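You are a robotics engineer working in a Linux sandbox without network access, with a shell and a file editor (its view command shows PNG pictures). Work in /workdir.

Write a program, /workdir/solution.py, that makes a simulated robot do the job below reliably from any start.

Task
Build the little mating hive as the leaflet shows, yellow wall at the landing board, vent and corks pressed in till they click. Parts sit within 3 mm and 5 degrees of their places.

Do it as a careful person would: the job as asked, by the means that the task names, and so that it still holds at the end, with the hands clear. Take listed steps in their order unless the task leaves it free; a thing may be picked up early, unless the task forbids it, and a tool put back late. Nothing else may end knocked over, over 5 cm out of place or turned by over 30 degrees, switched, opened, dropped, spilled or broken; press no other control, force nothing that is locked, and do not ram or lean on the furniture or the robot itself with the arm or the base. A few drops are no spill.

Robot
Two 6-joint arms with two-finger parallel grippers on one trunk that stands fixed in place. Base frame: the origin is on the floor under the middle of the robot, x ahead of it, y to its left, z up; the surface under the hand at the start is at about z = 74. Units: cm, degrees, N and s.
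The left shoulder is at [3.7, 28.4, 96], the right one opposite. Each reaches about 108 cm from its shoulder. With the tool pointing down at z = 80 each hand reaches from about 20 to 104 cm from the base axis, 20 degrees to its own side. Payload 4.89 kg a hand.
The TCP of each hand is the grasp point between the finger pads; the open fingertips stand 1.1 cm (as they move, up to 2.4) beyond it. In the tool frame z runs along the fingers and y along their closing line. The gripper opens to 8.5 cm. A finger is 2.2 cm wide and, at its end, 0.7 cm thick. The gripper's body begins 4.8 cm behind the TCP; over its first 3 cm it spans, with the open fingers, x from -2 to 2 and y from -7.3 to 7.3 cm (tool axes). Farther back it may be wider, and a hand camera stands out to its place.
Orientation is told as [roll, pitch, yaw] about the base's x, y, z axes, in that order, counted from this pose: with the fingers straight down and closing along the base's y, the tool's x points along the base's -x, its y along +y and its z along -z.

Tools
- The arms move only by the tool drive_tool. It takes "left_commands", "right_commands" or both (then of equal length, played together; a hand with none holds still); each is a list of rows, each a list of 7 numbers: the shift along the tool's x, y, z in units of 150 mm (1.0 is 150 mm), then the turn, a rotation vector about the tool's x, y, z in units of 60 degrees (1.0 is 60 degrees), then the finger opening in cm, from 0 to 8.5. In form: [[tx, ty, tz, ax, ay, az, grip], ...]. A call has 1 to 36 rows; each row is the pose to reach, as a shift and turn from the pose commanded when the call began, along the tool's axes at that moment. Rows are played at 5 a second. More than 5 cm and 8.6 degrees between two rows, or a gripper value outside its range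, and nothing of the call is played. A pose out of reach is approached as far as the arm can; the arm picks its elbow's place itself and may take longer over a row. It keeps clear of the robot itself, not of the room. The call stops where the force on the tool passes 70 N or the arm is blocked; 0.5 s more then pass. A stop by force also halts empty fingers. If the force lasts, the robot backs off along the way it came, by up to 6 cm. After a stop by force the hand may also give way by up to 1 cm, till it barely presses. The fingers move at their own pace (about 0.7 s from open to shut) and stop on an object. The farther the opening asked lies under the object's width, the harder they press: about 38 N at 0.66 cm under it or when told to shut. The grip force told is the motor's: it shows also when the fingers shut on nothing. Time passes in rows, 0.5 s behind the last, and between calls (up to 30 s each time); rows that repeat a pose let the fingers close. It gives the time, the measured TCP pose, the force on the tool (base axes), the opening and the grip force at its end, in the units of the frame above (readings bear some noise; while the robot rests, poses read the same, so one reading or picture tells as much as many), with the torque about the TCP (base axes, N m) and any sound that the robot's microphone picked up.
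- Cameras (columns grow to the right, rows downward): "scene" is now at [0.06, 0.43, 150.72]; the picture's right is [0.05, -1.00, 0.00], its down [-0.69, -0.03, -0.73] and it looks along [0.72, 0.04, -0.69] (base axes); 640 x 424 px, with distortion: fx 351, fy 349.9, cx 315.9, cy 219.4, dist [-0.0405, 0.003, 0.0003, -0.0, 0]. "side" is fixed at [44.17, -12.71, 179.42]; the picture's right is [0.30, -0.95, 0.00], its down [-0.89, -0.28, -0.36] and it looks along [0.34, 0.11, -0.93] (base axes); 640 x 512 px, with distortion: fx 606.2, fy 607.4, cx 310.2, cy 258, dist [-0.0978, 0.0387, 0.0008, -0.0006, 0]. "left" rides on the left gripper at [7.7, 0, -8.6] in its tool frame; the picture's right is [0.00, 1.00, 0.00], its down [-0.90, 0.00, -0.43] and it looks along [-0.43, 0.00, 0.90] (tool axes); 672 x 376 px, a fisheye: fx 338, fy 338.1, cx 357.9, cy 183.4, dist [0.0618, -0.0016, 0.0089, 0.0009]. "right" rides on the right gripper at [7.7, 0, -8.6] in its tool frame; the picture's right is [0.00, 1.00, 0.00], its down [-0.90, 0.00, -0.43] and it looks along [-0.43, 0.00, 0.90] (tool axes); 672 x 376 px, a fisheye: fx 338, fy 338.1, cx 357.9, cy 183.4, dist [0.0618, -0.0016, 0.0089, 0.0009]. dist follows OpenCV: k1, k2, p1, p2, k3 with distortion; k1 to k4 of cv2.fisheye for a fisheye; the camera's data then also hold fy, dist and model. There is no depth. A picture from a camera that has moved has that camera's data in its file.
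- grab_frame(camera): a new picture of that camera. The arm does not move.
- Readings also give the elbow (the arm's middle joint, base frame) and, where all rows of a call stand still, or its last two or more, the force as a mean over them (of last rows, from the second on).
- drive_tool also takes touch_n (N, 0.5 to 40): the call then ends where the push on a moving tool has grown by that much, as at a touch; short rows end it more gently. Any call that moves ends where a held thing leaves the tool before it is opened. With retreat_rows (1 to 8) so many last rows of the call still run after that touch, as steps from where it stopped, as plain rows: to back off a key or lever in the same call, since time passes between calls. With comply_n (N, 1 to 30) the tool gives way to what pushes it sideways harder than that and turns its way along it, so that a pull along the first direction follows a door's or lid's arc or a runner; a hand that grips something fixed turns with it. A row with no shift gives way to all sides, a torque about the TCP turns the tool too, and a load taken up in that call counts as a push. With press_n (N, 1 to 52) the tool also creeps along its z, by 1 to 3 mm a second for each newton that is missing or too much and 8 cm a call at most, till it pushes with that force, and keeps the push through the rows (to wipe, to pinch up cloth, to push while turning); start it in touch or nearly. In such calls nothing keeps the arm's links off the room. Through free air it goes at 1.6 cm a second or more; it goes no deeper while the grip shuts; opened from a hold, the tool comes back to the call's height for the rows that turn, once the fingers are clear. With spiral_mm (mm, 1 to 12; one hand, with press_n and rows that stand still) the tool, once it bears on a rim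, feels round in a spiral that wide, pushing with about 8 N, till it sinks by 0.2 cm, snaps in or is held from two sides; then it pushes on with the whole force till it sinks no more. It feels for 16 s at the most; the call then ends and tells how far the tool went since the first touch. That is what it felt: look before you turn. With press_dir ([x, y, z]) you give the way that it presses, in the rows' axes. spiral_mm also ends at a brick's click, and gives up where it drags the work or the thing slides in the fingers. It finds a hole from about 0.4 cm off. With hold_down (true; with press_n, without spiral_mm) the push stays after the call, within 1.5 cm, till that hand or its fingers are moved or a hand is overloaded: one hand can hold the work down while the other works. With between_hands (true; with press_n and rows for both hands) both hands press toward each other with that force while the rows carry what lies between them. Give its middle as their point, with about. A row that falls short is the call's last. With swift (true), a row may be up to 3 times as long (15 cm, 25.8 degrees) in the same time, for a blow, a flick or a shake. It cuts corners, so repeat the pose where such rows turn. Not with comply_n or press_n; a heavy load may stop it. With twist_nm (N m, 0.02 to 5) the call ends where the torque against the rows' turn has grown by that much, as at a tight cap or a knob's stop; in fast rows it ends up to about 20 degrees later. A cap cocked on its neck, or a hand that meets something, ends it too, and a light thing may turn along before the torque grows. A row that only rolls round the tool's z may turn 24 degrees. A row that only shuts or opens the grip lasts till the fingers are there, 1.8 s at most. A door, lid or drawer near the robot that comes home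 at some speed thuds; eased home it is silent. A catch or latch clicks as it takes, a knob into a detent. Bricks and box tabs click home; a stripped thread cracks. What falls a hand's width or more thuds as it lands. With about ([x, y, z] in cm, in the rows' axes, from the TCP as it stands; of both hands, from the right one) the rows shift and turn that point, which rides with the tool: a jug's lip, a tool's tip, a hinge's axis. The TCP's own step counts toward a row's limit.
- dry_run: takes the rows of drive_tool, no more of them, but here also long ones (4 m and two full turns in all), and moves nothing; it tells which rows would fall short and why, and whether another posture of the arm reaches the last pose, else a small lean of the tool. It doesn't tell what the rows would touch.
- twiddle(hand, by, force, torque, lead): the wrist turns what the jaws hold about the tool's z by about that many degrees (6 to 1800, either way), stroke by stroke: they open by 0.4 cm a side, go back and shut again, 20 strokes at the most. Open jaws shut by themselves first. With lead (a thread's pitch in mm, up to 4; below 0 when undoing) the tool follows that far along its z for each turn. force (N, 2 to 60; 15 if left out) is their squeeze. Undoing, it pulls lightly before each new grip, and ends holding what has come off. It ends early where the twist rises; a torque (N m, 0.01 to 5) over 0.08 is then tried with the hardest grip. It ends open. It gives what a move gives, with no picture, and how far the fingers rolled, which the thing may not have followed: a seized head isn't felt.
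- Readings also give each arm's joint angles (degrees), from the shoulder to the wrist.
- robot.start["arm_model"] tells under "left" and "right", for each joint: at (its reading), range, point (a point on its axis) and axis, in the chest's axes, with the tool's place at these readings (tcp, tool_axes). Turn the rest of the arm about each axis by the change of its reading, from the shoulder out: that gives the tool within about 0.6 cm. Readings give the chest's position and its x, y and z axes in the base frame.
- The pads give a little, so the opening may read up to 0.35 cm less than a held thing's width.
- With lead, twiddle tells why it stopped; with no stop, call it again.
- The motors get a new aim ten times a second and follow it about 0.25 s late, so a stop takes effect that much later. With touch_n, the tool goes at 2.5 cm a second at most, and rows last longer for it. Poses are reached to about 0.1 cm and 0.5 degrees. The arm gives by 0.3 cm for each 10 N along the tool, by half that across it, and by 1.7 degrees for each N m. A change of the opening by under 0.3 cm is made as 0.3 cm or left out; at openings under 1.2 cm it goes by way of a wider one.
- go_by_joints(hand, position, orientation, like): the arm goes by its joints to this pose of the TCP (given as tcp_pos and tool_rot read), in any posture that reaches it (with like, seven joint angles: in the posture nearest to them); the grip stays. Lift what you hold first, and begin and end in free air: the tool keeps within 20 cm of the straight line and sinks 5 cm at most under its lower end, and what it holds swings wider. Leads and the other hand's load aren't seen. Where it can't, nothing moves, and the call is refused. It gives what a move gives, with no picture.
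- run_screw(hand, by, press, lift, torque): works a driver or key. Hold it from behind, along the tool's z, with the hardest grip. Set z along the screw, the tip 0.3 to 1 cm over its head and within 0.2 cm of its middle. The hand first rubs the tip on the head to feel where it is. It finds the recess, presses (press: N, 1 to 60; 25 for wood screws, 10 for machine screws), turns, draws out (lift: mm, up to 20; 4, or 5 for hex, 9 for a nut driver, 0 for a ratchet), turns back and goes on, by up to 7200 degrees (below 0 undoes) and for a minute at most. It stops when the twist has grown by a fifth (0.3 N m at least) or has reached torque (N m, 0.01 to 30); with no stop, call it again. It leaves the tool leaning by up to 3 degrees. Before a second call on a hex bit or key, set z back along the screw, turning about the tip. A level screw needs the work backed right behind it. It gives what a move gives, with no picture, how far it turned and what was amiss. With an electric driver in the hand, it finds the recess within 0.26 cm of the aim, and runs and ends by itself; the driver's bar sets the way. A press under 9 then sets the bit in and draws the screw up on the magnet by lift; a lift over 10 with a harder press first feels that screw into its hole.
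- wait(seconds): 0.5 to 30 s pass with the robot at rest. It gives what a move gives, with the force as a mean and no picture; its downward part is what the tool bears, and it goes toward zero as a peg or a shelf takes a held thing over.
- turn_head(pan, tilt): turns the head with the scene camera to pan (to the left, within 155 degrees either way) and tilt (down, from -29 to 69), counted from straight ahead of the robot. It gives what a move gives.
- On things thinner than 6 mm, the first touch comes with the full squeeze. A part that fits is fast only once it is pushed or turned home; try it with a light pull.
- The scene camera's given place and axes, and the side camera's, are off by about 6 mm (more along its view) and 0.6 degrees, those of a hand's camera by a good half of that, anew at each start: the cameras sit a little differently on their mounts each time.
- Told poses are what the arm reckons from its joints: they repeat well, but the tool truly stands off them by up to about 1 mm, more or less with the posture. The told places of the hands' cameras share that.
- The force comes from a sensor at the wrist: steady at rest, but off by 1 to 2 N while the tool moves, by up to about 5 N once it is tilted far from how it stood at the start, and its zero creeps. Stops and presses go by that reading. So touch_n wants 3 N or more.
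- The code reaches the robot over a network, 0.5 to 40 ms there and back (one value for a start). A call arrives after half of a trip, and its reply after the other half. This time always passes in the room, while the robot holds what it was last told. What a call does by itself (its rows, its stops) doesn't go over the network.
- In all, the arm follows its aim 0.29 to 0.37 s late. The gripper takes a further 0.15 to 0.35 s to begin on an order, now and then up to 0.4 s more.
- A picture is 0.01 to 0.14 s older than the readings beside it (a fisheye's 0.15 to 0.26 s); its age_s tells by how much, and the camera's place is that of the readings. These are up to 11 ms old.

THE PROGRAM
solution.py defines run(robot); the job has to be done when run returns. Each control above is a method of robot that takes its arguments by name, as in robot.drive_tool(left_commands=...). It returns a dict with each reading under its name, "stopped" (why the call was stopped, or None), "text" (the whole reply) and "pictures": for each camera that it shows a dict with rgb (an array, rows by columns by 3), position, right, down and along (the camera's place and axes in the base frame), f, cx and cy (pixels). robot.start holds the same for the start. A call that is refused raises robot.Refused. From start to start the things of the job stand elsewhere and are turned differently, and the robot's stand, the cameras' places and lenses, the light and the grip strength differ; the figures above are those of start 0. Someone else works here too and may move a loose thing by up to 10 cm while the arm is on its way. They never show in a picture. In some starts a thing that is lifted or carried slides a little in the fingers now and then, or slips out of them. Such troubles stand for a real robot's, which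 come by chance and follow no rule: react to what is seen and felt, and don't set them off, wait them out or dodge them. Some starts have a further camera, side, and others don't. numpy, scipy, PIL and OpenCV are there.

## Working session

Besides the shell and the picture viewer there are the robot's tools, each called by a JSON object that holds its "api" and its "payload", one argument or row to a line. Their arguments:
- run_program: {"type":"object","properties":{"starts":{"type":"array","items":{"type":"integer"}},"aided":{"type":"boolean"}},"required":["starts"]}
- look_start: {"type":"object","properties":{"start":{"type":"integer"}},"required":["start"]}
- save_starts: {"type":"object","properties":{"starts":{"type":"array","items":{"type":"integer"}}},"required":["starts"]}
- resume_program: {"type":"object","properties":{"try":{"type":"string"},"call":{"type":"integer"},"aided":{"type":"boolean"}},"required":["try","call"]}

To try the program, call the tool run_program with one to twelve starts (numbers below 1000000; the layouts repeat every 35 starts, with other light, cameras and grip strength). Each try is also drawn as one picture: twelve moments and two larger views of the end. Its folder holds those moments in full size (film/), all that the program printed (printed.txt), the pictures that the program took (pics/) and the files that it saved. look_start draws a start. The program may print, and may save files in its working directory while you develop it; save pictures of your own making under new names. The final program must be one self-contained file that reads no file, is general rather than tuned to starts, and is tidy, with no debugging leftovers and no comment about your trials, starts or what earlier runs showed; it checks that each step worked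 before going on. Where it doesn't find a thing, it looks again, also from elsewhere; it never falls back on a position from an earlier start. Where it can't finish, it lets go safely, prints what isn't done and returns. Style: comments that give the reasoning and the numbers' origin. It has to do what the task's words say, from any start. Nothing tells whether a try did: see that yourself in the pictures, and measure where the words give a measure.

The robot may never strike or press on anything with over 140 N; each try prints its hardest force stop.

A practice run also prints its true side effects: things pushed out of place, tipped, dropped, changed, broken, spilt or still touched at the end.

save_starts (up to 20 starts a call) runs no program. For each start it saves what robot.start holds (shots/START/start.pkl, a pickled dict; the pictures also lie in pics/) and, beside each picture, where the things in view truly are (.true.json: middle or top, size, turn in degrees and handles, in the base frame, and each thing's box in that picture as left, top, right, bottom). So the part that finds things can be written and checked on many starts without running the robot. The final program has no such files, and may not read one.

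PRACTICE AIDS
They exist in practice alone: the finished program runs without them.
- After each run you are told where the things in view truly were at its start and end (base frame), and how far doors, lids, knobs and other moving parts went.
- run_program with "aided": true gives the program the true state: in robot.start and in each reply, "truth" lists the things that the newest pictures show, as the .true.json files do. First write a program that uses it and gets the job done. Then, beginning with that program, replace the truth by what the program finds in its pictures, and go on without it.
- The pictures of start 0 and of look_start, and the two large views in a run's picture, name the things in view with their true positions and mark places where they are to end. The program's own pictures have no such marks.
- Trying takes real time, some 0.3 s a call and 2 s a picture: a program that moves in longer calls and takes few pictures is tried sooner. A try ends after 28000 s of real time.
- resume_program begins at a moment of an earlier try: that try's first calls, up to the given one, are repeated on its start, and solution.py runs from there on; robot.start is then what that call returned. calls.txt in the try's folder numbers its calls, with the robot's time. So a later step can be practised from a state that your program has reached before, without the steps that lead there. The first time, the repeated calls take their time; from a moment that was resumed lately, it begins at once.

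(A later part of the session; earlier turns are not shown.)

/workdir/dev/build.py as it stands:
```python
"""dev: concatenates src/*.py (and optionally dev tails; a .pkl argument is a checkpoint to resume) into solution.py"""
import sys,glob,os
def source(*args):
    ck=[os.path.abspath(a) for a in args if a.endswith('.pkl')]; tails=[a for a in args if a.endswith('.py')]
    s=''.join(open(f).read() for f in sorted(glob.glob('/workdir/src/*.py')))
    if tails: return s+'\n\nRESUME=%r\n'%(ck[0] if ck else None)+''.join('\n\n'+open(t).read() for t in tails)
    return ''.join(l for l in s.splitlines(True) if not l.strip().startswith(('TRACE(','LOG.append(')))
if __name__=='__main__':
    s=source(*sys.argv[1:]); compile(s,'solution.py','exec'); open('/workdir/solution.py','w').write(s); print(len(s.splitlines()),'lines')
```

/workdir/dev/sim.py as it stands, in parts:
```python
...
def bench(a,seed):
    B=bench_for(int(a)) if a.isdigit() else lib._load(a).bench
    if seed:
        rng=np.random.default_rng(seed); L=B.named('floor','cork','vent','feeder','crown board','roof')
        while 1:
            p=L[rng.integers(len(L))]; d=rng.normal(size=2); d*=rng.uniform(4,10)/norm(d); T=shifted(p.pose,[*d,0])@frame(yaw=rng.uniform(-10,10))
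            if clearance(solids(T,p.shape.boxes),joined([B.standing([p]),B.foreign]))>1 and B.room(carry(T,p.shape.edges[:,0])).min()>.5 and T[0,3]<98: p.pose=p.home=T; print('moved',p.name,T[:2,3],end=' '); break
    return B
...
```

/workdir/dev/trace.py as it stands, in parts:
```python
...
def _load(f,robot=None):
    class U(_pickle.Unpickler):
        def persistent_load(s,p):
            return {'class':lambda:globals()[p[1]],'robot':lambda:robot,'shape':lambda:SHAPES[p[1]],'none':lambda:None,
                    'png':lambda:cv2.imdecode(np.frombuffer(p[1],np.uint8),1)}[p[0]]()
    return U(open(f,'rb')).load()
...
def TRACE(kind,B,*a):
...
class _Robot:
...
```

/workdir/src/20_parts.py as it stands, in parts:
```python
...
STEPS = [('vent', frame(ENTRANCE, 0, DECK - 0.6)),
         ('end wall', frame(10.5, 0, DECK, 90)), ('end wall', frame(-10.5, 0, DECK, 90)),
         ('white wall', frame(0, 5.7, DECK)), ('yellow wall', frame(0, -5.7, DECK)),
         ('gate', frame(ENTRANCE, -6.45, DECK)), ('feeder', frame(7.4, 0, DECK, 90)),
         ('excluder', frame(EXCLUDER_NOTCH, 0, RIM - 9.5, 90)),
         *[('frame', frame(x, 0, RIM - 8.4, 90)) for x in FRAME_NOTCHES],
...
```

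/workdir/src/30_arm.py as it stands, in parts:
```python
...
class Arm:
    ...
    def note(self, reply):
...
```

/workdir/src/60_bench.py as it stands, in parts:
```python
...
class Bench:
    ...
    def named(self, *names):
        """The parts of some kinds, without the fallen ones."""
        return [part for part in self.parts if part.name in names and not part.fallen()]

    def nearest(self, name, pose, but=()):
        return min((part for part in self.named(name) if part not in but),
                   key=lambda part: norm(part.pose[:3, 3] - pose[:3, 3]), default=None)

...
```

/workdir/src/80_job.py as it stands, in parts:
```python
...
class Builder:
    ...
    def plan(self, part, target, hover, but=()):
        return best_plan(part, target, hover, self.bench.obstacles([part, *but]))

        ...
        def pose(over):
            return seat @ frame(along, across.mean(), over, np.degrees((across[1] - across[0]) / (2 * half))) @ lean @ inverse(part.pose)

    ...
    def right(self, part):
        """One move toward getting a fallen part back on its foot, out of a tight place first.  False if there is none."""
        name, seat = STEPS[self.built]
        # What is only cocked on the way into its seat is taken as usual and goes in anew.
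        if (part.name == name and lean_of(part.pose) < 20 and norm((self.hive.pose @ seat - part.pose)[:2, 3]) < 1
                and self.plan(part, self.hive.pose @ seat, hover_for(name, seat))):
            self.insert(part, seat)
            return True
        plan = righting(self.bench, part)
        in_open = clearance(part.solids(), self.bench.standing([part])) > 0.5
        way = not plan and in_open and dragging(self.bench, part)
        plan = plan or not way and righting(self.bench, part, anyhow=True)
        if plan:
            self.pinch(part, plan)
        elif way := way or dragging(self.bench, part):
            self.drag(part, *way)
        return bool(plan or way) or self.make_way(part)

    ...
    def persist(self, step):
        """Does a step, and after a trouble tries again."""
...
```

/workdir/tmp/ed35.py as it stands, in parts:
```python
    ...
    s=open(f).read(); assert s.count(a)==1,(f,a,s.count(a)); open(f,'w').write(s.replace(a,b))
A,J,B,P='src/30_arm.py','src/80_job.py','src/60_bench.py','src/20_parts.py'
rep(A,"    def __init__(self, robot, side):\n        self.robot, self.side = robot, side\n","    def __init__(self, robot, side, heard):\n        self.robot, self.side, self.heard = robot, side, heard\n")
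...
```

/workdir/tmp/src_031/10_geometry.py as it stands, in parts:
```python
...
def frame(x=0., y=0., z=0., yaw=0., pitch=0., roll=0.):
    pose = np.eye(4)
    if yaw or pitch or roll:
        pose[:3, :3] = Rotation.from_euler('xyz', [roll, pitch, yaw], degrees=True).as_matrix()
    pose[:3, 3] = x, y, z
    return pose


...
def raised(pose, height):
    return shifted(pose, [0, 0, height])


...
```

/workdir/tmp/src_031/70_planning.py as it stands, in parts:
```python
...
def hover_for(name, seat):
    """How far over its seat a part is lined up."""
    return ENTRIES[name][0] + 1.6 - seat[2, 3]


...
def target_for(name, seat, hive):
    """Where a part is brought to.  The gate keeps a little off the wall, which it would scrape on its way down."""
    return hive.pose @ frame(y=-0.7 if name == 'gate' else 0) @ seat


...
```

```bash
cd /workdir
./py - <<'E'
f='src/80_job.py'; s=open(f).read()
a="and self.plan(part, self.hive.pose @ seat, hover_for(name, seat))):"
assert s.count(a)==1; open(f,'w').write(s.replace(a,"and self.plan(part, target_for(name, seat, self.hive), hover_for(name, seat))):"))
E
n=$(grep "press_n': 52" runs/026_start175/replies.txt | cut -d' ' -f1); ./py dev/rep.py 026_start175 $((n-2)) $((n+1)) | cut -c1-220
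cat > dev/x_g36.py <<'E'
def run(robot):
    robot=_Robot(robot)
    B=_load('/workdir/runs/033_start1036/ck206.pkl',robot); S=_load('/workdir/runs/033_start1036/surveyed.pkl',robot)
    B.heard=[]
    for a in B.arms.values():
        a.heard=B.heard; a.note(robot.start); a.aim=a.pose; a.holding=0.; a.opening=a.gap if a.gap>1 else 0
    for p in B.bench.parts:
        if p is not B.hive: p.pose=p.home=S.bench.nearest(p.name,p.pose).pose
    B.hive.pose=frame(75.0,11.0,74,-5)@frame(0,1.5,0)
    g=B.bench.named('gate')[0]; B.bench.parts.remove(g); g.pose=raised(B.hive.pose@STEPS[B.built][1],3.6); B.astray.append(g)
    B.persist(B.build_in)
    print('built',B.built)
    # exercise the second press on the seated vent as well
    raise SystemExit('probe over')
E
./py dev/build.py dev/trace.py dev/x_g36.py
```

```text
557 {'left': 9} 1341.8 [65.59, 6.72, 92.72] [-0.1, -0.1, -180.0] F [0.7, 1.3, 0.3] [0.77, 0.95, 0.28] T [-0.19, 0.07, 0.0] 0.0 33.0 , tilt: [3.0, 43.6]
558 {'left': 19, 'touch_n': 3} 1345.4 [65.6, 6.7, 89.8] [-0.1, -0.1, -180.0] F [0.1, 0.7, 1.4]  T [-0.11, 0.01, 0.01] 0.0 31.7 stopped in row 16 (left hand): the force on the tool changed by as much as was asked; the com
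559 {'left': 15, 'press_n': 52, 'press_dir': [-6.77861187577 1349.1 [65.63, 6.64, 89.63] [0.2, 0.2, -180.0] F [-9.4, 3.5, 51.7] [-8.26, 2.89, 43.74] T [-0.07, 0.35, 0.01] 0.0 31.4 heard: snap
560 {'left': 7} 1351.1 [65.63, 6.73, 92.09] [-0.1, -0.1, -180.0] F [0.1, 0.7, -0.7] [0.03, 0.73, -0.59] T [-0.11, 0.0, -0.01] 0.0 33.1 , tilt: [3.0, 43.6]
2507 lines
```

{"api": "resume_program", "payload": {
  "try": "032_start1036",
  "call": 284,
  "aided": true
}}

```text
start 1036: the program crashed; ended at 861 s after 43 calls; force stops 0; side effects: none; picture: runs/035_start1036/film.png
truly, at the start (base frame, cm): hive floor middle [86.1, 10.9, 80.9], turned 102.0 degrees; yellow front wall middle [84.2, -10.3, 79.3], turned 180.0 degrees; white long wall middle [84.2, -6.1, 79.3], turned -180.0 degrees; end wall middle [77.8, -14.9, 79.3], turned -90.0 degrees; end wall middle [90.6, -14.9, 79.3], turned -90.0 degrees; comb frame middle [87.0, -21.8, 80.0], turned -90.0 degrees; comb frame middle [87.0, -25.4, 80.0], turned -90.0 degrees; comb frame middle [87.0, -29.0, 80.0], turned -90.0 degrees; comb frame middle [87.0, -32.6, 80.0], turned -90.0 degrees; queen excluder middle [75.8, -27.2, 79.4], turned 0.0 degrees; feeder tub middle [65.4, -23.4, 78.7], turned -136.0 degrees; entrance gate middle [65.2, -4.0, 77.2], turned -90.0 degrees; crown board middle [84.2, 31.9, 75.1], turned 0.0 degrees; hive roof middle [82.7, 47.5, 76.9], turned 0.0 degrees; vent insert middle [69.6, -6.9, 75.0], turned 103.0 degrees; cork stopper middle [63.4, 36.4, 75.0], turned 91.0 degrees
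truly, at the end (base frame, cm): hive floor middle [76.3, 11.1, 80.9], turned -1.0 degrees; yellow front wall middle [76.1, 6.5, 80.4], turned -1.0 degrees; white long wall middle [76.4, 18.2, 80.4], turned -1.0 degrees; end wall middle [86.9, 12.5, 80.4], turned 179.0 degrees; end wall middle [65.8, 12.7, 80.4], turned -1.0 degrees; comb frame middle [87.0, -21.8, 80.0], turned -90.0 degrees; comb frame middle [87.0, -25.4, 80.0], turned -90.0 degrees; comb frame middle [87.0, -29.0, 80.0], turned -90.0 degrees; comb frame middle [87.0, -32.6, 80.0], turned -90.0 degrees; queen excluder middle [75.8, -27.2, 79.4], turned 0.0 degrees; feeder tub middle [65.4, -23.4, 78.7], turned -136.0 degrees; entrance gate middle [72.7, 6.2, 78.4], turned -1.0 degrees; crown board middle [84.2, 31.9, 75.1], turned 0.0 degrees; hive roof middle [82.7, 47.5, 76.9], turned 0.0 degrees; vent insert middle [72.9, 12.6, 75.9], turned -76.0 degrees; cork stopper middle [63.4, 36.4, 75.0], turned 91.0 degrees
the gate is lost, or lies where no hand gets hold of it
built 6
probe over
```

```bash
cd /workdir && ./py dev/build.py; cut -c1-200 runs/035_start1036/log.txt
```

```text
2378 lines
  0    TROUBLE the gate is lost, or lies where no hand gets hold of it
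  9   sight#9 floor  sup 0.59 hits 2308 + [1.28 0.06 0.   0.   0.   4.21] TRUE-est [-0.09  0.16  0.  ] yaw -0.2 tilt 0 (est 0.0) z [74.0, 87.8]
  9   guess gate [72.32  6.06 81.45] up [-0.19  0.01  0.98] sup 0.70 hits 110 TRUE-est [-0.01 -0.14  0.15] yaw -1.0 tilt 12 (est 10.7) z [78.3, 84.9]
 17   guess gate [72.33  6.09 81.57] up [-0.21  0.01  0.98] sup 0.69 hits 281 TRUE-est [ 0.03 -0.11  0.04] yaw -0.3 tilt 12 (est 12.1) z [78.3, 84.9]
 17   guess gate [89.25 21.48 89.11] up [-0.47 -0.05 -0.88] sup 0.40 hits 168 TRUE-est [13.49 12.6  15.37] yaw -6.6 tilt 12 (est 151.9) z [78.3, 84.9]
 17   sight#17 floor  sup 0.59 hits 2381 + [0. 0. 0. 0. 0. 0.] TRUE-est [-0.09  0.16  0.  ] yaw -0.2 tilt 0 (est 0.0) z [74.0, 87.8]
 19 PLAN gate (72.92 6.07 78.83 y179.3) right grip [-0.    1.51  5.65] tilt -17 drop 2.7 cost 1.1
 21   sight#21 gate  sup 0.70 hits 101 [ 0.06 -0.32  0.01  0.02 -0.   -0.08] TRUE-est [-0.03  0.21  0.03] yaw -0.2 tilt 12 (est 12.1) z [78.3, 84.9]
 29   sight#29 floor  sup 0.60 hits 386 [-0.11  0.27  0.    0.    0.   -0.09] TRUE-est [ 0.03 -0.12  0.  ] yaw -0.1 tilt 0 (est 0.0) z [74.0, 87.8]
 29    agree [array([ 0.16, -0.02, -0.25,  0.14, -0.16,  0.02])] 0.65
 29   sight#29 gate held sup 0.57 hits 180 + [ 0.09 -0.13 -0.09  0.1  -0.1   0.06] TRUE-est [0.03 0.19 0.07] yaw -0.0 tilt 0 (est 0.3) z [83.7, 89.3]
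 29    slid 0.59 [ 0.09 -0.13 -0.09  0.2  -0.1   0.06] TRUE-est [0.03 0.19 0.07] yaw -0.0 tilt 0 (est 0.3) z [83.7, 89.3]
 43   sight#43 floor  sup 0.57 hits 406 [-0.   -0.01  0.   -0.   -0.   -0.16] TRUE-est [ 0.03 -0.11  0.  ] yaw 0.0 tilt 0 (est 0.0) z [74.0, 87.8]
 43    agree [array([ 0.22, -0.04, -0.26,  0.13, -0.27,  0.12])] 0.65
 43   sight#43 gate  sup 0.58 hits 44 + [ 0.03 -0.01  0.    0.    0.   -0.09] TRUE-est [0.04 0.14 0.  ] yaw 0.1 tilt 0 (est 0.0) z [75.6, 81.2]
 43    slid 0.59 [ 0.06  0.02 -0.54  0.21 -0.36  0.11] TRUE-est [ 0.04  0.11 -0.06] yaw -0.1 tilt 0 (est 0.4) z [75.6, 81.2]
 43    off seat 0.11 gate TRUE [-0.11 -0.01  0.  ] yaw 0.0 tilt 0
```

```bash
cd /workdir; cp solution.py tmp/final_036.py; cp -r src tmp/src_036; md5sum solution.py; grep -c "TRACE\|LOG\|truth\|open(" solution.py; diff tmp/final_031.py solution.py | grep '^>' | cut -c1-170; ./py -m pyflakes solution.py 2>&1 | head -5
```

```text
78758f9a6bd8822ccb49cffbacfb9d70  solution.py
0
>         self.grip, self.credit = None, 1.0
>     def __init__(self, robot, side, heard):
>         self.robot, self.side, self.heard = robot, side, heard
>         self.heard.extend(re.findall(r'\w+', ' '.join(re.findall(r'heard: (.*)', reply['text']))))
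>     def guesses(self, part, views, area, places, hints):
>         """Where a lost part may be, the likeliest first: at one of some places, upright within an area, or fallen there.
> 
>         The hints are poses from which the search for a fallen part begins, too.
>         """
>         hints = hints + [there.pose for there in standing if there.support > 0.25]
> SNAP_ROWS = 20                              # the push takes 12 rows to build up, and is then kept for a while
>         self.heard = []                     # the sounds since the last step was finished
>         self.arms = {side: Arm(robot, side, self.heard) for side in SIDES}
>     def look_close(self, part):
>         """Views of a part from near by and from up to four sides where it shows, as far apart as the reach allows."""
>         views, yaws, point = [], [], part.middle()
>         outline, others = carry(part.pose, part.shape.edges[:, 0]), self.bench.standing([part], core=True)
>                         and hidden(carry(spot, EYE), outline, others).mean() < 0.75
>         """Where a lost part may be within reach of a point, or at its old place, at its seat or on the way into that."""
>         seats = [self.hive.pose @ seat for name, seat in STEPS[self.built:][:1] if name == part.name]
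>         # A part that is cocked in its slots has one corner on an entry and the other about 1 cm lower.
>         cock = np.degrees(0.5 / part.shape.high[0])
>         cocked = [raised(seat, self.hive.pose[2, 3] + entry - 0.5 - seat[2, 3]) @ frame(pitch=pitch)
>                   for seat in seats for entry in ENTRIES[part.name] for pitch in (-cock, cock)]
>         return self.bench.guesses(part, views, area, [part.home, *seats, *more], cocked)
>             close = self.look_close(guess)
>         if close:
>             self.bench.align(close, guess)
>     def clicked(self):
>         """Whether this step's part is clicked in.  A click at the very end of a press is told only with the next call."""
>         return [sound for sound in self.heard if sound in ('snap', 'pop')][-1:] == ['snap']
> 
>         if arm.pose[2, 3] - goal[2, 3] > 0.45 and not self.clicked():
>         arm.play([arm.aim] * SNAP_ROWS, press_n=SNAP_FORCE, press_dir=down)
>         arm.play([arm.aim] * SNAP_ROWS, press_n=SNAP_FORCE + 2, press_dir=(pose[:3, :3].T @ [0, 0, -1]).tolist())
>         return self.clicked()
>         if part.name in SNAP_FITS and self.clicked():
>         if name in SNAP_FITS and not self.clicked() and not self.press_on(part):
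>         self.heard.clear()
>         name, seat = STEPS[self.built]
>         # What is only cocked on the way into its seat is taken as usual and goes in anew.
>         if (part.name == name and lean_of(part.pose) < 20 and norm((self.hive.pose @ seat - part.pose)[:2, 3]) < 1
>                 and self.plan(part, target_for(name, seat, self.hive), hover_for(name, seat))):
>             self.insert(part, seat)
>             return True
python3.13: No module named pyflakes
```

{"api": "run_program", "payload": {
  "starts": [1039,1040,1041,1042,1043,1044,1045,1046,1047,1048,1049,1050]
}}

```text
start 1039: the program ran to its end; ended at 1255 s after 550 calls; force stops 0; side effects: none; picture: runs/036_start1039/film.png
truly, at the start (base frame, cm): hive floor middle [80.7, 6.6, 80.9], turned -85.0 degrees; yellow front wall middle [84.2, -15.3, 79.3], turned 180.0 degrees; white long wall middle [84.2, -11.1, 79.3], turned -180.0 degrees; end wall middle [77.8, -19.9, 79.3], turned -90.0 degrees; end wall middle [90.6, -19.9, 79.3], turned -90.0 degrees; comb frame middle [87.0, -26.8, 80.0], turned -90.0 degrees; comb frame middle [87.0, -30.4, 80.0], turned -90.0 degrees; comb frame middle [87.0, -34.0, 80.0], turned -90.0 degrees; comb frame middle [87.0, -37.6, 80.0], turned -90.0 degrees; queen excluder middle [75.8, -32.2, 79.4], turned 0.0 degrees; feeder tub middle [64.9, -21.4, 78.7], turned 171.0 degrees; entrance gate middle [65.2, -9.0, 77.2], turned -90.0 degrees; crown board middle [84.2, 26.9, 75.1], turned 0.0 degrees; hive roof middle [81.5, 44.3, 76.9], turned 3.0 degrees; vent insert middle [67.1, 1.1, 75.0], turned -63.0 degrees; cork stopper middle [66.2, 20.2, 75.0], turned 137.0 degrees
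truly, at the end (base frame, cm): hive floor middle [72.4, 8.0, 80.9], turned 180.0 degrees; yellow front wall middle [72.6, 12.6, 80.4], turned 180.0 degrees; white long wall middle [72.5, 0.8, 80.4], turned 180.0 degrees; end wall middle [61.9, 6.5, 80.4], turned 0.0 degrees; end wall middle [82.9, 6.4, 80.4], turned 0.0 degrees; comb frame middle [80.7, 6.4, 81.0], turned 0.0 degrees; comb frame middle [77.6, 6.5, 81.0], turned 0.0 degrees; comb frame middle [74.3, 6.3, 81.0], turned 0.0 degrees; comb frame middle [71.1, 6.5, 81.0], turned -1.0 degrees; queen excluder middle [68.7, 6.6, 80.4], turned 0.0 degrees; feeder tub middle [65.1, 6.6, 80.3], turned 179.0 degrees; entrance gate middle [75.9, 12.9, 78.4], turned 0.0 degrees; crown board middle [72.5, 6.5, 86.3], turned 0.0 degrees; hive roof middle [72.5, 6.5, 87.7], turned 0.0 degrees; vent insert middle [75.8, 6.5, 75.9], turned -61.0 degrees; cork stopper middle [67.5, 6.5, 86.3], turned 164.0 degrees
the vent is not where it should be

start 1040: the program ran to its end; ended at 1210 s after 553 calls; force stops 0; side effects: none; picture: runs/036_start1040/film.png
truly, at the start (base frame, cm): hive floor middle [82.6, 15.9, 80.9], turned -87.0 degrees; yellow front wall middle [84.2, -5.3, 79.3], turned 180.0 degrees; white long wall middle [84.2, -1.1, 79.3], turned -180.0 degrees; end wall middle [77.8, -9.9, 79.3], turned -90.0 degrees; end wall middle [90.6, -9.9, 79.3], turned -90.0 degrees; comb frame middle [87.0, -16.8, 80.0], turned -90.0 degrees; comb frame middle [87.0, -20.4, 80.0], turned -90.0 degrees; comb frame middle [87.0, -24.0, 80.0], turned -90.0 degrees; comb frame middle [87.0, -27.6, 80.0], turned -90.0 degrees; queen excluder middle [75.8, -22.2, 79.4], turned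 0.0 degrees; feeder tub middle [66.4, -18.3, 78.7], turned 99.0 degrees; entrance gate middle [65.2, 1.0, 77.2], turned -90.0 degrees; crown board middle [79.7, 36.0, 75.1], turned 0.0 degrees; hive roof middle [79.8, 54.0, 76.9], turned 3.0 degrees; vent insert middle [66.6, 12.0, 75.0], turned -110.0 degrees; cork stopper middle [68.3, 19.1, 75.0], turned -70.0 degrees
truly, at the end (base frame, cm): hive floor middle [64.2, -25.1, 80.9], turned -90.0 degrees; yellow front wall middle [59.6, -25.2, 80.4], turned -90.0 degrees; white long wall middle [71.4, -25.1, 80.4], turned -90.0 degrees; end wall middle [65.8, -35.5, 80.4], turned -90.0 degrees; end wall middle [65.7, -14.5, 80.4], turned -90.0 degrees; comb frame middle [65.7, -16.9, 81.0], turned -90.0 degrees; comb frame middle [65.7, -20.1, 81.0], turned -90.0 degrees; comb frame middle [65.7, -23.3, 81.0], turned -90.0 degrees; comb frame middle [65.7, -26.5, 81.0], turned -90.0 degrees; queen excluder middle [65.7, -29.0, 80.4], turned 90.0 degrees; feeder tub middle [65.7, -32.5, 80.3], turned 90.0 degrees; entrance gate middle [59.3, -21.8, 78.4], turned -90.0 degrees; crown board middle [65.8, -25.1, 86.3], turned -90.0 degrees; hive roof middle [65.8, -24.9, 87.7], turned -90.0 degrees; vent insert middle [65.7, -21.7, 75.9], turned -109.0 degrees; cork stopper middle [65.8, -30.1, 86.3], turned -69.0 degrees

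start 1041: the program ran to its end; ended at 1270 s after 552 calls; force stops 0; side effects: none; picture: runs/036_start1041/film.png
truly, at the start (base frame, cm): hive floor middle [80.2, 12.8, 80.9], turned -6.0 degrees; yellow front wall middle [84.2, -10.3, 79.3], turned 180.0 degrees; white long wall middle [84.2, -6.1, 79.3], turned -180.0 degrees; end wall middle [77.8, -14.9, 79.3], turned -90.0 degrees; end wall middle [90.6, -14.9, 79.3], turned -90.0 degrees; comb frame middle [87.0, -21.8, 80.0], turned -90.0 degrees; comb frame middle [87.0, -25.4, 80.0], turned -90.0 degrees; comb frame middle [87.0, -29.0, 80.0], turned -90.0 degrees; comb frame middle [87.0, -32.6, 80.0], turned -90.0 degrees; queen excluder middle [75.8, -27.2, 79.4], turned 0.0 degrees; feeder tub middle [63.4, -23.6, 78.7], turned -34.0 degrees; entrance gate middle [65.2, -4.0, 77.2], turned -90.0 degrees; crown board middle [84.1, 31.4, 75.1], turned 4.0 degrees; hive roof middle [80.0, 50.0, 76.9], turned 173.0 degrees; vent insert middle [69.0, -10.2, 75.0], turned -88.0 degrees; cork stopper middle [67.8, 26.9, 75.0], turned -165.0 degrees
truly, at the end (base frame, cm): hive floor middle [72.0, 12.6, 80.9], turned 0.0 degrees; yellow front wall middle [72.1, 8.1, 80.4], turned 0.0 degrees; white long wall middle [72.1, 19.8, 80.4], turned -1.0 degrees; end wall middle [82.5, 14.1, 80.4], turned 180.0 degrees; end wall middle [61.5, 14.2, 80.4], turned 0.0 degrees; comb frame middle [64.0, 14.2, 81.0], turned 0.0 degrees; comb frame middle [67.1, 14.2, 81.0], turned 0.0 degrees; comb frame middle [70.3, 14.2, 81.0], turned 0.0 degrees; comb frame middle [73.5, 14.0, 81.0], turned 0.0 degrees; queen excluder middle [75.9, 14.1, 80.4], turned 0.0 degrees; feeder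 tub middle [79.5, 14.1, 80.3], turned 0.0 degrees; entrance gate middle [68.7, 7.8, 78.4], turned 0.0 degrees; crown board middle [72.0, 14.1, 86.3], turned 0.0 degrees; hive roof middle [72.0, 14.1, 87.7], turned 180.0 degrees; vent insert middle [68.6, 14.1, 75.9], turned 122.0 degrees; cork stopper middle [77.0, 14.1, 86.3], turned -131.0 degrees

start 1042: the program ran to its end; ended at 1261 s after 545 calls; force stops 0; side effects: none; picture: runs/036_start1042/film.png
truly, at the start (base frame, cm): hive floor middle [79.0, 20.1, 80.9], turned -103.0 degrees; yellow front wall middle [84.2, -0.3, 79.3], turned 180.0 degrees; white long wall middle [84.2, 3.9, 79.3], turned -180.0 degrees; end wall middle [77.8, -4.9, 79.3], turned -90.0 degrees; end wall middle [90.6, -4.9, 79.3], turned -90.0 degrees; comb frame middle [87.0, -11.8, 80.0], turned -90.0 degrees; comb frame middle [87.0, -15.4, 80.0], turned -90.0 degrees; comb frame middle [87.0, -19.0, 80.0], turned -90.0 degrees; comb frame middle [87.0, -22.6, 80.0], turned -90.0 degrees; queen excluder middle [75.8, -17.2, 79.4], turned 0.0 degrees; feeder tub middle [66.1, -20.5, 78.7], turned -27.0 degrees; entrance gate middle [65.2, 6.0, 77.2], turned -90.0 degrees; crown board middle [83.8, 41.4, 75.1], turned 1.0 degrees; hive roof middle [78.8, 58.6, 76.9], turned -1.0 degrees; vent insert middle [63.1, 22.4, 75.0], turned -54.0 degrees; cork stopper middle [63.2, 45.4, 75.0], turned 36.0 degrees
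truly, at the end (base frame, cm): hive floor middle [63.9, -20.5, 80.9], turned -90.0 degrees; yellow front wall middle [59.3, -20.6, 80.4], turned -90.0 degrees; white long wall middle [71.1, -20.6, 80.4], turned -90.0 degrees; end wall middle [65.5, -31.0, 80.4], turned -90.0 degrees; end wall middle [65.4, -10.1, 80.4], turned -90.0 degrees; comb frame middle [65.4, -12.4, 81.0], turned -90.0 degrees; comb frame middle [65.4, -15.6, 81.0], turned -90.0 degrees; comb frame middle [65.4, -18.8, 81.0], turned -90.0 degrees; comb frame middle [65.4, -22.0, 81.0], turned -91.0 degrees; queen excluder middle [65.4, -24.5, 80.4], turned 90.0 degrees; feeder tub middle [65.4, -28.1, 80.3], turned -90.0 degrees; entrance gate middle [59.0, -17.1, 78.4], turned -90.0 degrees; crown board middle [65.4, -20.5, 86.3], turned 90.0 degrees; hive roof middle [65.5, -20.5, 87.7], turned -90.0 degrees; vent insert middle [65.4, -17.1, 75.9], turned -54.0 degrees; cork stopper middle [65.4, -15.5, 86.3], turned 35.0 degrees
the feeder is not where it should be

start 1043: the program ran to its end; ended at 1221 s after 529 calls; force stops 0; side effects: none; picture: runs/036_start1043/film.png
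truly, at the start (base frame, cm): hive floor middle [80.9, 14.2, 80.9], turned -84.0 degrees; yellow front wall middle [84.2, -5.3, 79.3], turned 180.0 degrees; white long wall middle [82.2, -1.1, 79.3], turned 180.0 degrees; end wall middle [77.8, -9.9, 79.3], turned -90.0 degrees; end wall middle [90.6, -9.9, 79.3], turned -90.0 degrees; comb frame middle [87.0, -16.8, 80.0], turned -90.0 degrees; comb frame middle [87.0, -20.4, 80.0], turned -90.0 degrees; comb frame middle [87.0, -24.0, 80.0], turned -90.0 degrees; comb frame middle [87.0, -27.6, 80.0], turned -90.0 degrees; queen excluder middle [75.8, -22.2, 79.4], turned 0.0 degrees; feeder tub middle [67.8, -29.3, 78.7], turned -165.0 degrees; entrance gate middle [65.2, 1.0, 77.2], turned -90.0 degrees; crown board middle [84.2, 36.9, 75.1], turned 0.0 degrees; hive roof middle [81.1, 54.0, 76.9], turned 0.0 degrees; vent insert middle [66.8, 28.9, 75.0], turned 97.0 degrees; cork stopper middle [63.4, 41.8, 75.0], turned -169.0 degrees
truly, at the end (base frame, cm): hive floor middle [64.0, -25.0, 80.9], turned -90.0 degrees; yellow front wall middle [59.4, -25.0, 80.4], turned -90.0 degrees; white long wall middle [71.2, -25.1, 80.4], turned -90.0 degrees; end wall middle [65.5, -35.6, 80.4], turned -90.0 degrees; end wall middle [65.5, -14.5, 80.4], turned -90.0 degrees; comb frame middle [65.6, -16.9, 81.0], turned -90.0 degrees; comb frame middle [65.5, -20.0, 81.0], turned -90.0 degrees; comb frame middle [65.5, -23.3, 81.0], turned -90.0 degrees; comb frame middle [65.4, -26.4, 81.0], turned -91.0 degrees; queen excluder middle [65.5, -28.9, 80.4], turned 90.0 degrees; feeder tub middle [65.5, -32.5, 80.3], turned -90.0 degrees; entrance gate middle [59.0, -21.6, 78.4], turned -90.0 degrees; crown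 board middle [65.5, -25.0, 86.3], turned 90.0 degrees; hive roof middle [65.6, -25.0, 87.7], turned -90.0 degrees; vent insert middle [65.5, -21.6, 75.9], turned 98.0 degrees; cork stopper middle [65.5, -20.0, 86.3], turned -167.0 degrees

start 1044: the program ran to its end; ended at 1239 s after 543 calls; force stops 0; side effects: none; picture: runs/036_start1044/film.png
truly, at the start (base frame, cm): hive floor middle [82.0, 6.0, 80.9], turned -90.0 degrees; yellow front wall middle [84.2, -15.3, 79.3], turned 180.0 degrees; white long wall middle [84.2, -11.1, 79.3], turned -180.0 degrees; end wall middle [77.8, -19.9, 79.3], turned -90.0 degrees; end wall middle [90.6, -19.9, 79.3], turned -90.0 degrees; comb frame middle [87.0, -26.8, 80.0], turned -90.0 degrees; comb frame middle [87.0, -30.4, 80.0], turned -90.0 degrees; comb frame middle [87.0, -34.0, 80.0], turned -90.0 degrees; comb frame middle [87.0, -37.6, 80.0], turned -90.0 degrees; queen excluder middle [75.8, -32.2, 79.4], turned 0.0 degrees; feeder tub middle [65.9, -23.5, 78.7], turned 76.0 degrees; entrance gate middle [65.2, -9.0, 77.2], turned -90.0 degrees; crown board middle [85.4, 26.7, 75.1], turned -5.0 degrees; hive roof middle [80.3, 44.5, 76.9], turned 5.0 degrees; vent insert middle [66.2, 0.4, 75.0], turned 106.0 degrees; cork stopper middle [97.5, 15.5, 75.0], turned -47.0 degrees
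truly, at the end (base frame, cm): hive floor middle [63.9, 11.1, 80.9], turned -90.0 degrees; yellow front wall middle [59.4, 11.1, 80.4], turned -90.0 degrees; white long wall middle [71.1, 10.9, 80.4], turned -90.0 degrees; end wall middle [65.4, 0.6, 80.4], turned -90.0 degrees; end wall middle [65.5, 21.6, 80.4], turned -90.0 degrees; comb frame middle [65.5, 19.1, 81.0], turned -91.0 degrees; comb frame middle [65.5, 16.0, 81.0], turned -91.0 degrees; comb frame middle [65.5, 12.8, 81.0], turned -91.0 degrees; comb frame middle [65.4, 9.7, 81.0], turned -91.0 degrees; queen excluder middle [65.4, 7.2, 80.4], turned 89.0 degrees; feeder tub middle [65.3, 3.5, 80.3], turned 89.0 degrees; entrance gate middle [59.1, 14.5, 78.4], turned -91.0 degrees; crown board middle [65.5, 11.0, 86.3], turned -91.0 degrees; hive roof middle [65.4, 11.1, 87.7], turned -90.0 degrees; vent insert middle [65.5, 14.5, 75.9], turned 109.0 degrees; cork stopper middle [65.5, 16.0, 86.3], turned -27.0 degrees
the crown board is not where it should be

start 1045: the program ran to its end; ended at 1237 s after 541 calls; force stops 0; side effects: none; picture: runs/036_start1045/film.png
truly, at the start (base frame, cm): hive floor middle [85.2, 19.0, 80.9], turned -80.0 degrees; yellow front wall middle [84.2, -0.3, 79.3], turned 180.0 degrees; white long wall middle [84.2, 3.9, 79.3], turned -180.0 degrees; end wall middle [77.8, -4.9, 79.3], turned -90.0 degrees; end wall middle [90.6, -4.9, 79.3], turned -90.0 degrees; comb frame middle [87.0, -11.8, 80.0], turned -90.0 degrees; comb frame middle [87.0, -15.4, 80.0], turned -90.0 degrees; comb frame middle [87.0, -19.0, 80.0], turned -90.0 degrees; comb frame middle [87.0, -22.6, 80.0], turned -90.0 degrees; queen excluder middle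 [75.8, -17.2, 79.4], turned 0.0 degrees; feeder tub middle [65.4, 17.1, 78.7], turned -45.0 degrees; entrance gate middle [65.2, 6.0, 77.2], turned -90.0 degrees; crown board middle [82.5, 41.1, 75.1], turned 1.0 degrees; hive roof middle [78.3, 59.0, 76.9], turned -6.0 degrees; vent insert middle [66.4, 31.1, 75.0], turned 129.0 degrees; cork stopper middle [60.4, 40.2, 75.0], turned -23.0 degrees
truly, at the end (base frame, cm): hive floor middle [63.6, -20.7, 80.9], turned -89.0 degrees; yellow front wall middle [59.0, -20.9, 80.4], turned -89.0 degrees; white long wall middle [70.8, -20.6, 80.4], turned -89.0 degrees; end wall middle [65.3, -31.2, 80.4], turned -88.0 degrees; end wall middle [64.8, -10.1, 80.4], turned -89.0 degrees; comb frame middle [64.9, -12.5, 81.0], turned -89.0 degrees; comb frame middle [65.0, -15.8, 81.0], turned -89.0 degrees; comb frame middle [65.1, -18.9, 81.0], turned -89.0 degrees; comb frame middle [65.2, -22.2, 81.0], turned -89.0 degrees; queen excluder middle [65.2, -24.6, 80.4], turned -89.0 degrees; feeder tub middle [65.4, -28.2, 80.3], turned -88.0 degrees; entrance gate middle [58.6, -17.5, 78.4], turned 91.0 degrees; crown board middle [65.2, -20.6, 86.3], turned -89.0 degrees; hive roof middle [65.2, -20.7, 87.7], turned -89.0 degrees; vent insert middle [65.0, -17.3, 75.9], turned 131.0 degrees; cork stopper middle [65.3, -25.6, 86.3], turned -19.0 degrees

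start 1046: the program ran to its end; ended at 1301 s after 560 calls; force stops 0; side effects: none; picture: runs/036_start1046/film.png
truly, at the start (base frame, cm): hive floor middle [86.1, 9.9, 80.9], turned -104.0 degrees; yellow front wall middle [84.2, -10.3, 79.3], turned 180.0 degrees; white long wall middle [84.2, -6.1, 79.3], turned -180.0 degrees; end wall middle [77.8, -14.9, 79.3], turned -90.0 degrees; end wall middle [90.6, -14.9, 79.3], turned -90.0 degrees; comb frame middle [87.0, -21.8, 80.0], turned -90.0 degrees; comb frame middle [87.0, -25.4, 80.0], turned -90.0 degrees; comb frame middle [87.0, -29.0, 80.0], turned -90.0 degrees; comb frame middle [87.0, -32.6, 80.0], turned -90.0 degrees; queen excluder middle [75.8, -27.2, 79.4], turned 0.0 degrees; feeder tub middle [67.1, -27.5, 78.7], turned -8.0 degrees; entrance gate middle [65.2, -4.0, 77.2], turned -90.0 degrees; crown board middle [83.2, 31.5, 75.1], turned 0.0 degrees; hive roof middle [83.1, 48.9, 76.9], turned -5.0 degrees; vent insert middle [65.8, 33.5, 75.0], turned -56.0 degrees; cork stopper middle [62.5, 14.4, 75.0], turned 114.0 degrees
truly, at the end (base frame, cm): hive floor middle [63.5, -29.5, 80.9], turned -90.0 degrees; yellow front wall middle [58.9, -29.5, 80.4], turned -90.0 degrees; white long wall middle [70.7, -29.6, 80.4], turned -90.0 degrees; end wall middle [64.9, -40.0, 80.4], turned -90.0 degrees; end wall middle [65.1, -19.0, 80.4], turned -90.0 degrees; comb frame middle [65.0, -21.4, 81.0], turned -90.0 degrees; comb frame middle [64.9, -24.5, 81.0], turned -90.0 degrees; comb frame middle [64.9, -27.7, 81.0], turned -90.0 degrees; comb frame middle [64.9, -30.9, 81.0], turned -90.0 degrees; queen excluder middle [64.8, -33.4, 80.4], turned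 90.0 degrees; feeder tub middle [64.9, -36.8, 80.3], turned -91.0 degrees; entrance gate middle [58.5, -26.2, 78.4], turned -91.0 degrees; crown board middle [64.9, -29.5, 86.3], turned 90.0 degrees; hive roof middle [64.9, -29.5, 87.7], turned -91.0 degrees; vent insert middle [65.0, -26.1, 75.9], turned -56.0 degrees; cork stopper middle [65.0, -24.5, 86.3], turned 117.0 degrees
the feeder is not where it should be

start 1047: the program ran to its end; ended at 948 s after 265 calls; force stops 0; side effects: none; picture: runs/036_start1047/film.png
truly, at the start (base frame, cm): hive floor middle [81.0, 21.4, 80.9], turned -93.0 degrees; yellow front wall middle [84.2, -0.3, 79.3], turned 180.0 degrees; white long wall middle [84.2, 3.9, 79.3], turned -180.0 degrees; end wall middle [77.8, -4.9, 79.3], turned -90.0 degrees; end wall middle [90.6, -4.9, 79.3], turned -90.0 degrees; comb frame middle [87.0, -11.8, 80.0], turned -90.0 degrees; comb frame middle [87.0, -15.4, 80.0], turned -90.0 degrees; comb frame middle [87.0, -19.0, 80.0], turned -90.0 degrees; comb frame middle [87.0, -22.6, 80.0], turned -90.0 degrees; queen excluder middle [75.8, -17.2, 79.4], turned 0.0 degrees; feeder tub middle [67.4, -22.6, 78.7], turned -155.0 degrees; entrance gate middle [65.2, 6.0, 77.2], turned -90.0 degrees; crown board middle [83.0, 41.4, 75.1], turned 0.0 degrees; hive roof middle [80.3, 59.0, 76.9], turned -2.0 degrees; vent insert middle [61.1, 34.3, 75.0], turned 93.0 degrees; cork stopper middle [64.7, 41.0, 75.0], turned 173.0 degrees
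truly, at the end (base frame, cm): hive floor middle [81.0, 21.4, 80.9], turned -93.0 degrees; yellow front wall middle [84.2, -0.3, 79.3], turned 180.0 degrees; white long wall middle [84.2, 3.9, 79.3], turned -180.0 degrees; end wall middle [77.8, -4.9, 79.3], turned -90.0 degrees; end wall middle [90.6, -4.9, 79.3], turned -90.0 degrees; comb frame middle [87.0, -11.8, 80.0], turned -90.0 degrees; comb frame middle [87.0, -15.4, 80.0], turned -90.0 degrees; comb frame middle [87.0, -19.0, 80.0], turned -90.0 degrees; comb frame middle [87.0, -22.6, 80.0], turned -90.0 degrees; queen excluder middle [75.8, -17.2, 79.4], turned 0.0 degrees; feeder tub middle [67.4, -22.6, 78.7], turned -155.0 degrees; entrance gate middle [65.2, 6.0, 77.2], turned -90.0 degrees; crown board middle [83.0, 41.4, 75.1], turned 0.0 degrees; hive roof middle [80.3, 59.0, 76.9], turned -2.0 degrees; vent insert middle [61.1, 34.3, 75.0], turned 93.0 degrees; cork stopper middle [64.7, 41.0, 75.0], turned 173.0 degrees
not found: roof, floor, crown board, yellow wall, white wall, end wall, end wall, vent, cork, cork
  return _methods._mean(a, axis=axis, dtype=dtype,
  ret = um.true_divide(
max() iterable argument is empty
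not found: roof, floor, crown board, yellow wall, white wall, end wall, end wall, vent, cork, cork
not found: roof, floor, crown board, yellow wall, white wall, vent, cork, cork
max() iterable argument is empty
max() iterable argument is empty
max() iterable argument is empty
not found: roof, floor, crown board, yellow wall, white wall, end wall, end wall, vent, cork, cork
not found: roof, floor, crown board, yellow wall, white wall, end wall, end wall, vent, cork, cork
not found: roof, floor, crown board, yellow wall, white wall, end wall, end wall, vent, cork, cork
gave up
Not built in: vent, end wall, end wall, white wall, yellow wall, gate, feeder, excluder, frame, frame, frame, frame, crown board, cork, cork, roof

start 1048: the program ran to its end; ended at 1165 s after 517 calls; force stops 0; side effects: none; picture: runs/036_start1048/film.png
truly, at the start (base frame, cm): hive floor middle [86.4, 13.3, 80.9], turned -86.0 degrees; yellow front wall middle [84.2, -5.3, 79.3], turned 180.0 degrees; white long wall middle [84.2, -1.1, 79.3], turned -180.0 degrees; end wall middle [77.8, -9.9, 79.3], turned -90.0 degrees; end wall middle [90.6, -9.9, 79.3], turned -90.0 degrees; comb frame middle [87.0, -16.8, 80.0], turned -90.0 degrees; comb frame middle [87.0, -20.4, 80.0], turned -90.0 degrees; comb frame middle [87.0, -24.0, 80.0], turned -90.0 degrees; comb frame middle [87.0, -27.6, 80.0], turned -90.0 degrees; queen excluder middle [75.8, -22.2, 79.4], turned 0.0 degrees; feeder tub middle [86.1, -36.8, 78.7], turned 124.0 degrees; entrance gate middle [65.2, 1.0, 77.2], turned -90.0 degrees; crown board middle [89.3, 33.7, 75.1], turned 2.0 degrees; hive roof middle [80.6, 54.1, 76.9], turned -5.0 degrees; vent insert middle [66.3, 41.7,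 75.0], turned -1.0 degrees; cork stopper middle [64.0, 26.5, 75.0], turned -85.0 degrees
truly, at the end (base frame, cm): hive floor middle [64.1, -24.9, 80.9], turned -90.0 degrees; yellow front wall middle [59.6, -25.0, 80.4], turned -90.0 degrees; white long wall middle [71.4, -25.1, 80.4], turned -90.0 degrees; end wall middle [65.6, -35.5, 80.4], turned -91.0 degrees; end wall middle [65.8, -14.4, 80.4], turned -90.0 degrees; comb frame middle [65.7, -16.8, 81.0], turned -91.0 degrees; comb frame middle [65.7, -20.1, 81.0], turned -91.0 degrees; comb frame middle [65.8, -23.2, 81.0], turned -91.0 degrees; comb frame middle [65.6, -26.4, 81.0], turned -90.0 degrees; queen excluder middle [65.7, -28.9, 80.4], turned 89.0 degrees; feeder tub middle [65.6, -32.4, 80.3], turned 90.0 degrees; entrance gate middle [59.3, -21.5, 78.4], turned -91.0 degrees; crown board middle [65.7, -24.9, 86.3], turned 90.0 degrees; hive roof middle [65.7, -24.8, 87.7], turned -90.0 degrees; vent insert middle [65.7, -21.5, 75.9], turned -2.0 degrees; cork stopper middle [65.8, -19.9, 86.3], turned -84.0 degrees

start 1049: the program ran to its end; ended at 1391 s after 594 calls; force stops 0; side effects: none; picture: runs/036_start1049/film.png
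truly, at the start (base frame, cm): hive floor middle [83.9, 8.8, 80.9], turned -4.0 degrees; yellow front wall middle [84.2, -15.3, 79.3], turned 180.0 degrees; white long wall middle [84.2, -11.1, 79.3], turned -180.0 degrees; end wall middle [77.8, -19.9, 79.3], turned -90.0 degrees; end wall middle [90.6, -19.9, 79.3], turned -90.0 degrees; comb frame middle [87.0, -26.8, 80.0], turned -90.0 degrees; comb frame middle [87.0, -30.4, 80.0], turned -90.0 degrees; comb frame middle [87.0, -34.0, 80.0], turned -90.0 degrees; comb frame middle [87.0, -37.6, 80.0], turned -90.0 degrees; queen excluder middle [75.8, -32.2, 79.4], turned 0.0 degrees; feeder tub middle [66.6, -19.7, 78.7], turned 37.0 degrees; entrance gate middle [65.2, -9.0, 77.2], turned -90.0 degrees; crown board middle [85.3, 26.8, 75.1], turned 0.0 degrees; hive roof middle [81.8, 43.1, 76.9], turned -2.0 degrees; vent insert middle [77.4, -5.0, 75.0], turned -88.0 degrees; cork stopper middle [66.3, 29.0, 75.0], turned -157.0 degrees
truly, at the end (base frame, cm): hive floor middle [71.3, 8.1, 80.9], turned 0.0 degrees; yellow front wall middle [71.4, 3.6, 80.4], turned 0.0 degrees; white long wall middle [71.5, 15.3, 80.4], turned -1.0 degrees; end wall middle [81.8, 9.5, 80.4], turned 179.0 degrees; end wall middle [60.8, 9.7, 80.4], turned 0.0 degrees; comb frame middle [63.3, 9.6, 81.0], turned 0.0 degrees; comb frame middle [66.4, 9.8, 81.0], turned -1.0 degrees; comb frame middle [69.6, 9.7, 81.0], turned 0.0 degrees; comb frame middle [72.9, 9.7, 81.0], turned -1.0 degrees; queen excluder middle [75.2, 9.6, 80.4], turned 0.0 degrees; feeder tub middle [78.8, 9.6, 80.3], turned 0.0 degrees; entrance gate middle [68.0, 3.3, 78.4], turned 0.0 degrees; crown board middle [71.3, 9.7, 86.3], turned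 0.0 degrees; hive roof middle [71.3, 9.7, 87.7], turned -1.0 degrees; vent insert middle [67.9, 9.6, 75.9], turned -89.0 degrees; cork stopper middle [76.3, 9.6, 86.3], turned -154.0 degrees
the part slipped out of the right hand
the crown board is not where it should be

start 1050: the program ran to its end; ended at 1227 s after 550 calls; force stops 0; side effects: none; picture: runs/036_start1050/film.png
truly, at the start (base frame, cm): hive floor middle [87.2, 4.1, 80.9], turned -96.0 degrees; yellow front wall middle [84.2, -15.3, 79.3], turned 180.0 degrees; white long wall middle [84.2, -11.1, 79.3], turned -180.0 degrees; end wall middle [77.8, -19.9, 79.3], turned -90.0 degrees; end wall middle [90.6, -19.9, 79.3], turned -90.0 degrees; comb frame middle [87.0, -26.8, 80.0], turned -90.0 degrees; comb frame middle [87.0, -30.4, 80.0], turned -90.0 degrees; comb frame middle [87.0, -34.0, 80.0], turned -90.0 degrees; comb frame middle [87.0, -37.6, 80.0], turned -90.0 degrees; queen excluder middle [75.8, -32.2, 79.4], turned 0.0 degrees; feeder tub middle [65.3, -38.0, 78.7], turned -82.0 degrees; entrance gate middle [65.2, -9.0, 77.2], turned -90.0 degrees; crown board middle [81.4, 25.9, 75.1], turned -3.0 degrees; hive roof middle [80.3, 43.2, 76.9], turned -2.0 degrees; vent insert middle [63.1, 17.8, 75.0], turned 139.0 degrees; cork stopper middle [62.1, 30.5, 75.0], turned -61.0 degrees
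truly, at the end (base frame, cm): hive floor middle [70.4, 8.1, 80.9], turned 179.0 degrees; yellow front wall middle [70.5, 12.6, 80.4], turned 179.0 degrees; white long wall middle [70.4, 0.9, 80.4], turned 179.0 degrees; end wall middle [59.9, 6.7, 80.4], turned -1.0 degrees; end wall middle [80.9, 6.5, 80.4], turned -1.0 degrees; comb frame middle [78.7, 6.4, 81.0], turned -1.0 degrees; comb frame middle [75.5, 6.5, 81.0], turned -1.0 degrees; comb frame middle [72.2, 6.5, 81.0], turned -1.0 degrees; comb frame middle [69.1, 6.4, 81.0], turned -1.0 degrees; queen excluder middle [66.6, 6.6, 80.4], turned -1.0 degrees; feeder tub middle [62.9, 6.6, 80.3], turned -1.0 degrees; entrance gate middle [73.9, 12.9, 78.4], turned -1.0 degrees; crown board middle [70.4, 6.6, 86.3], turned -1.0 degrees; hive roof middle [70.3, 6.5, 87.7], turned -1.0 degrees; vent insert middle [73.8, 6.5, 75.9], turned 139.0 degrees; cork stopper middle [75.4, 6.5, 86.3], turned -63.0 degrees
```

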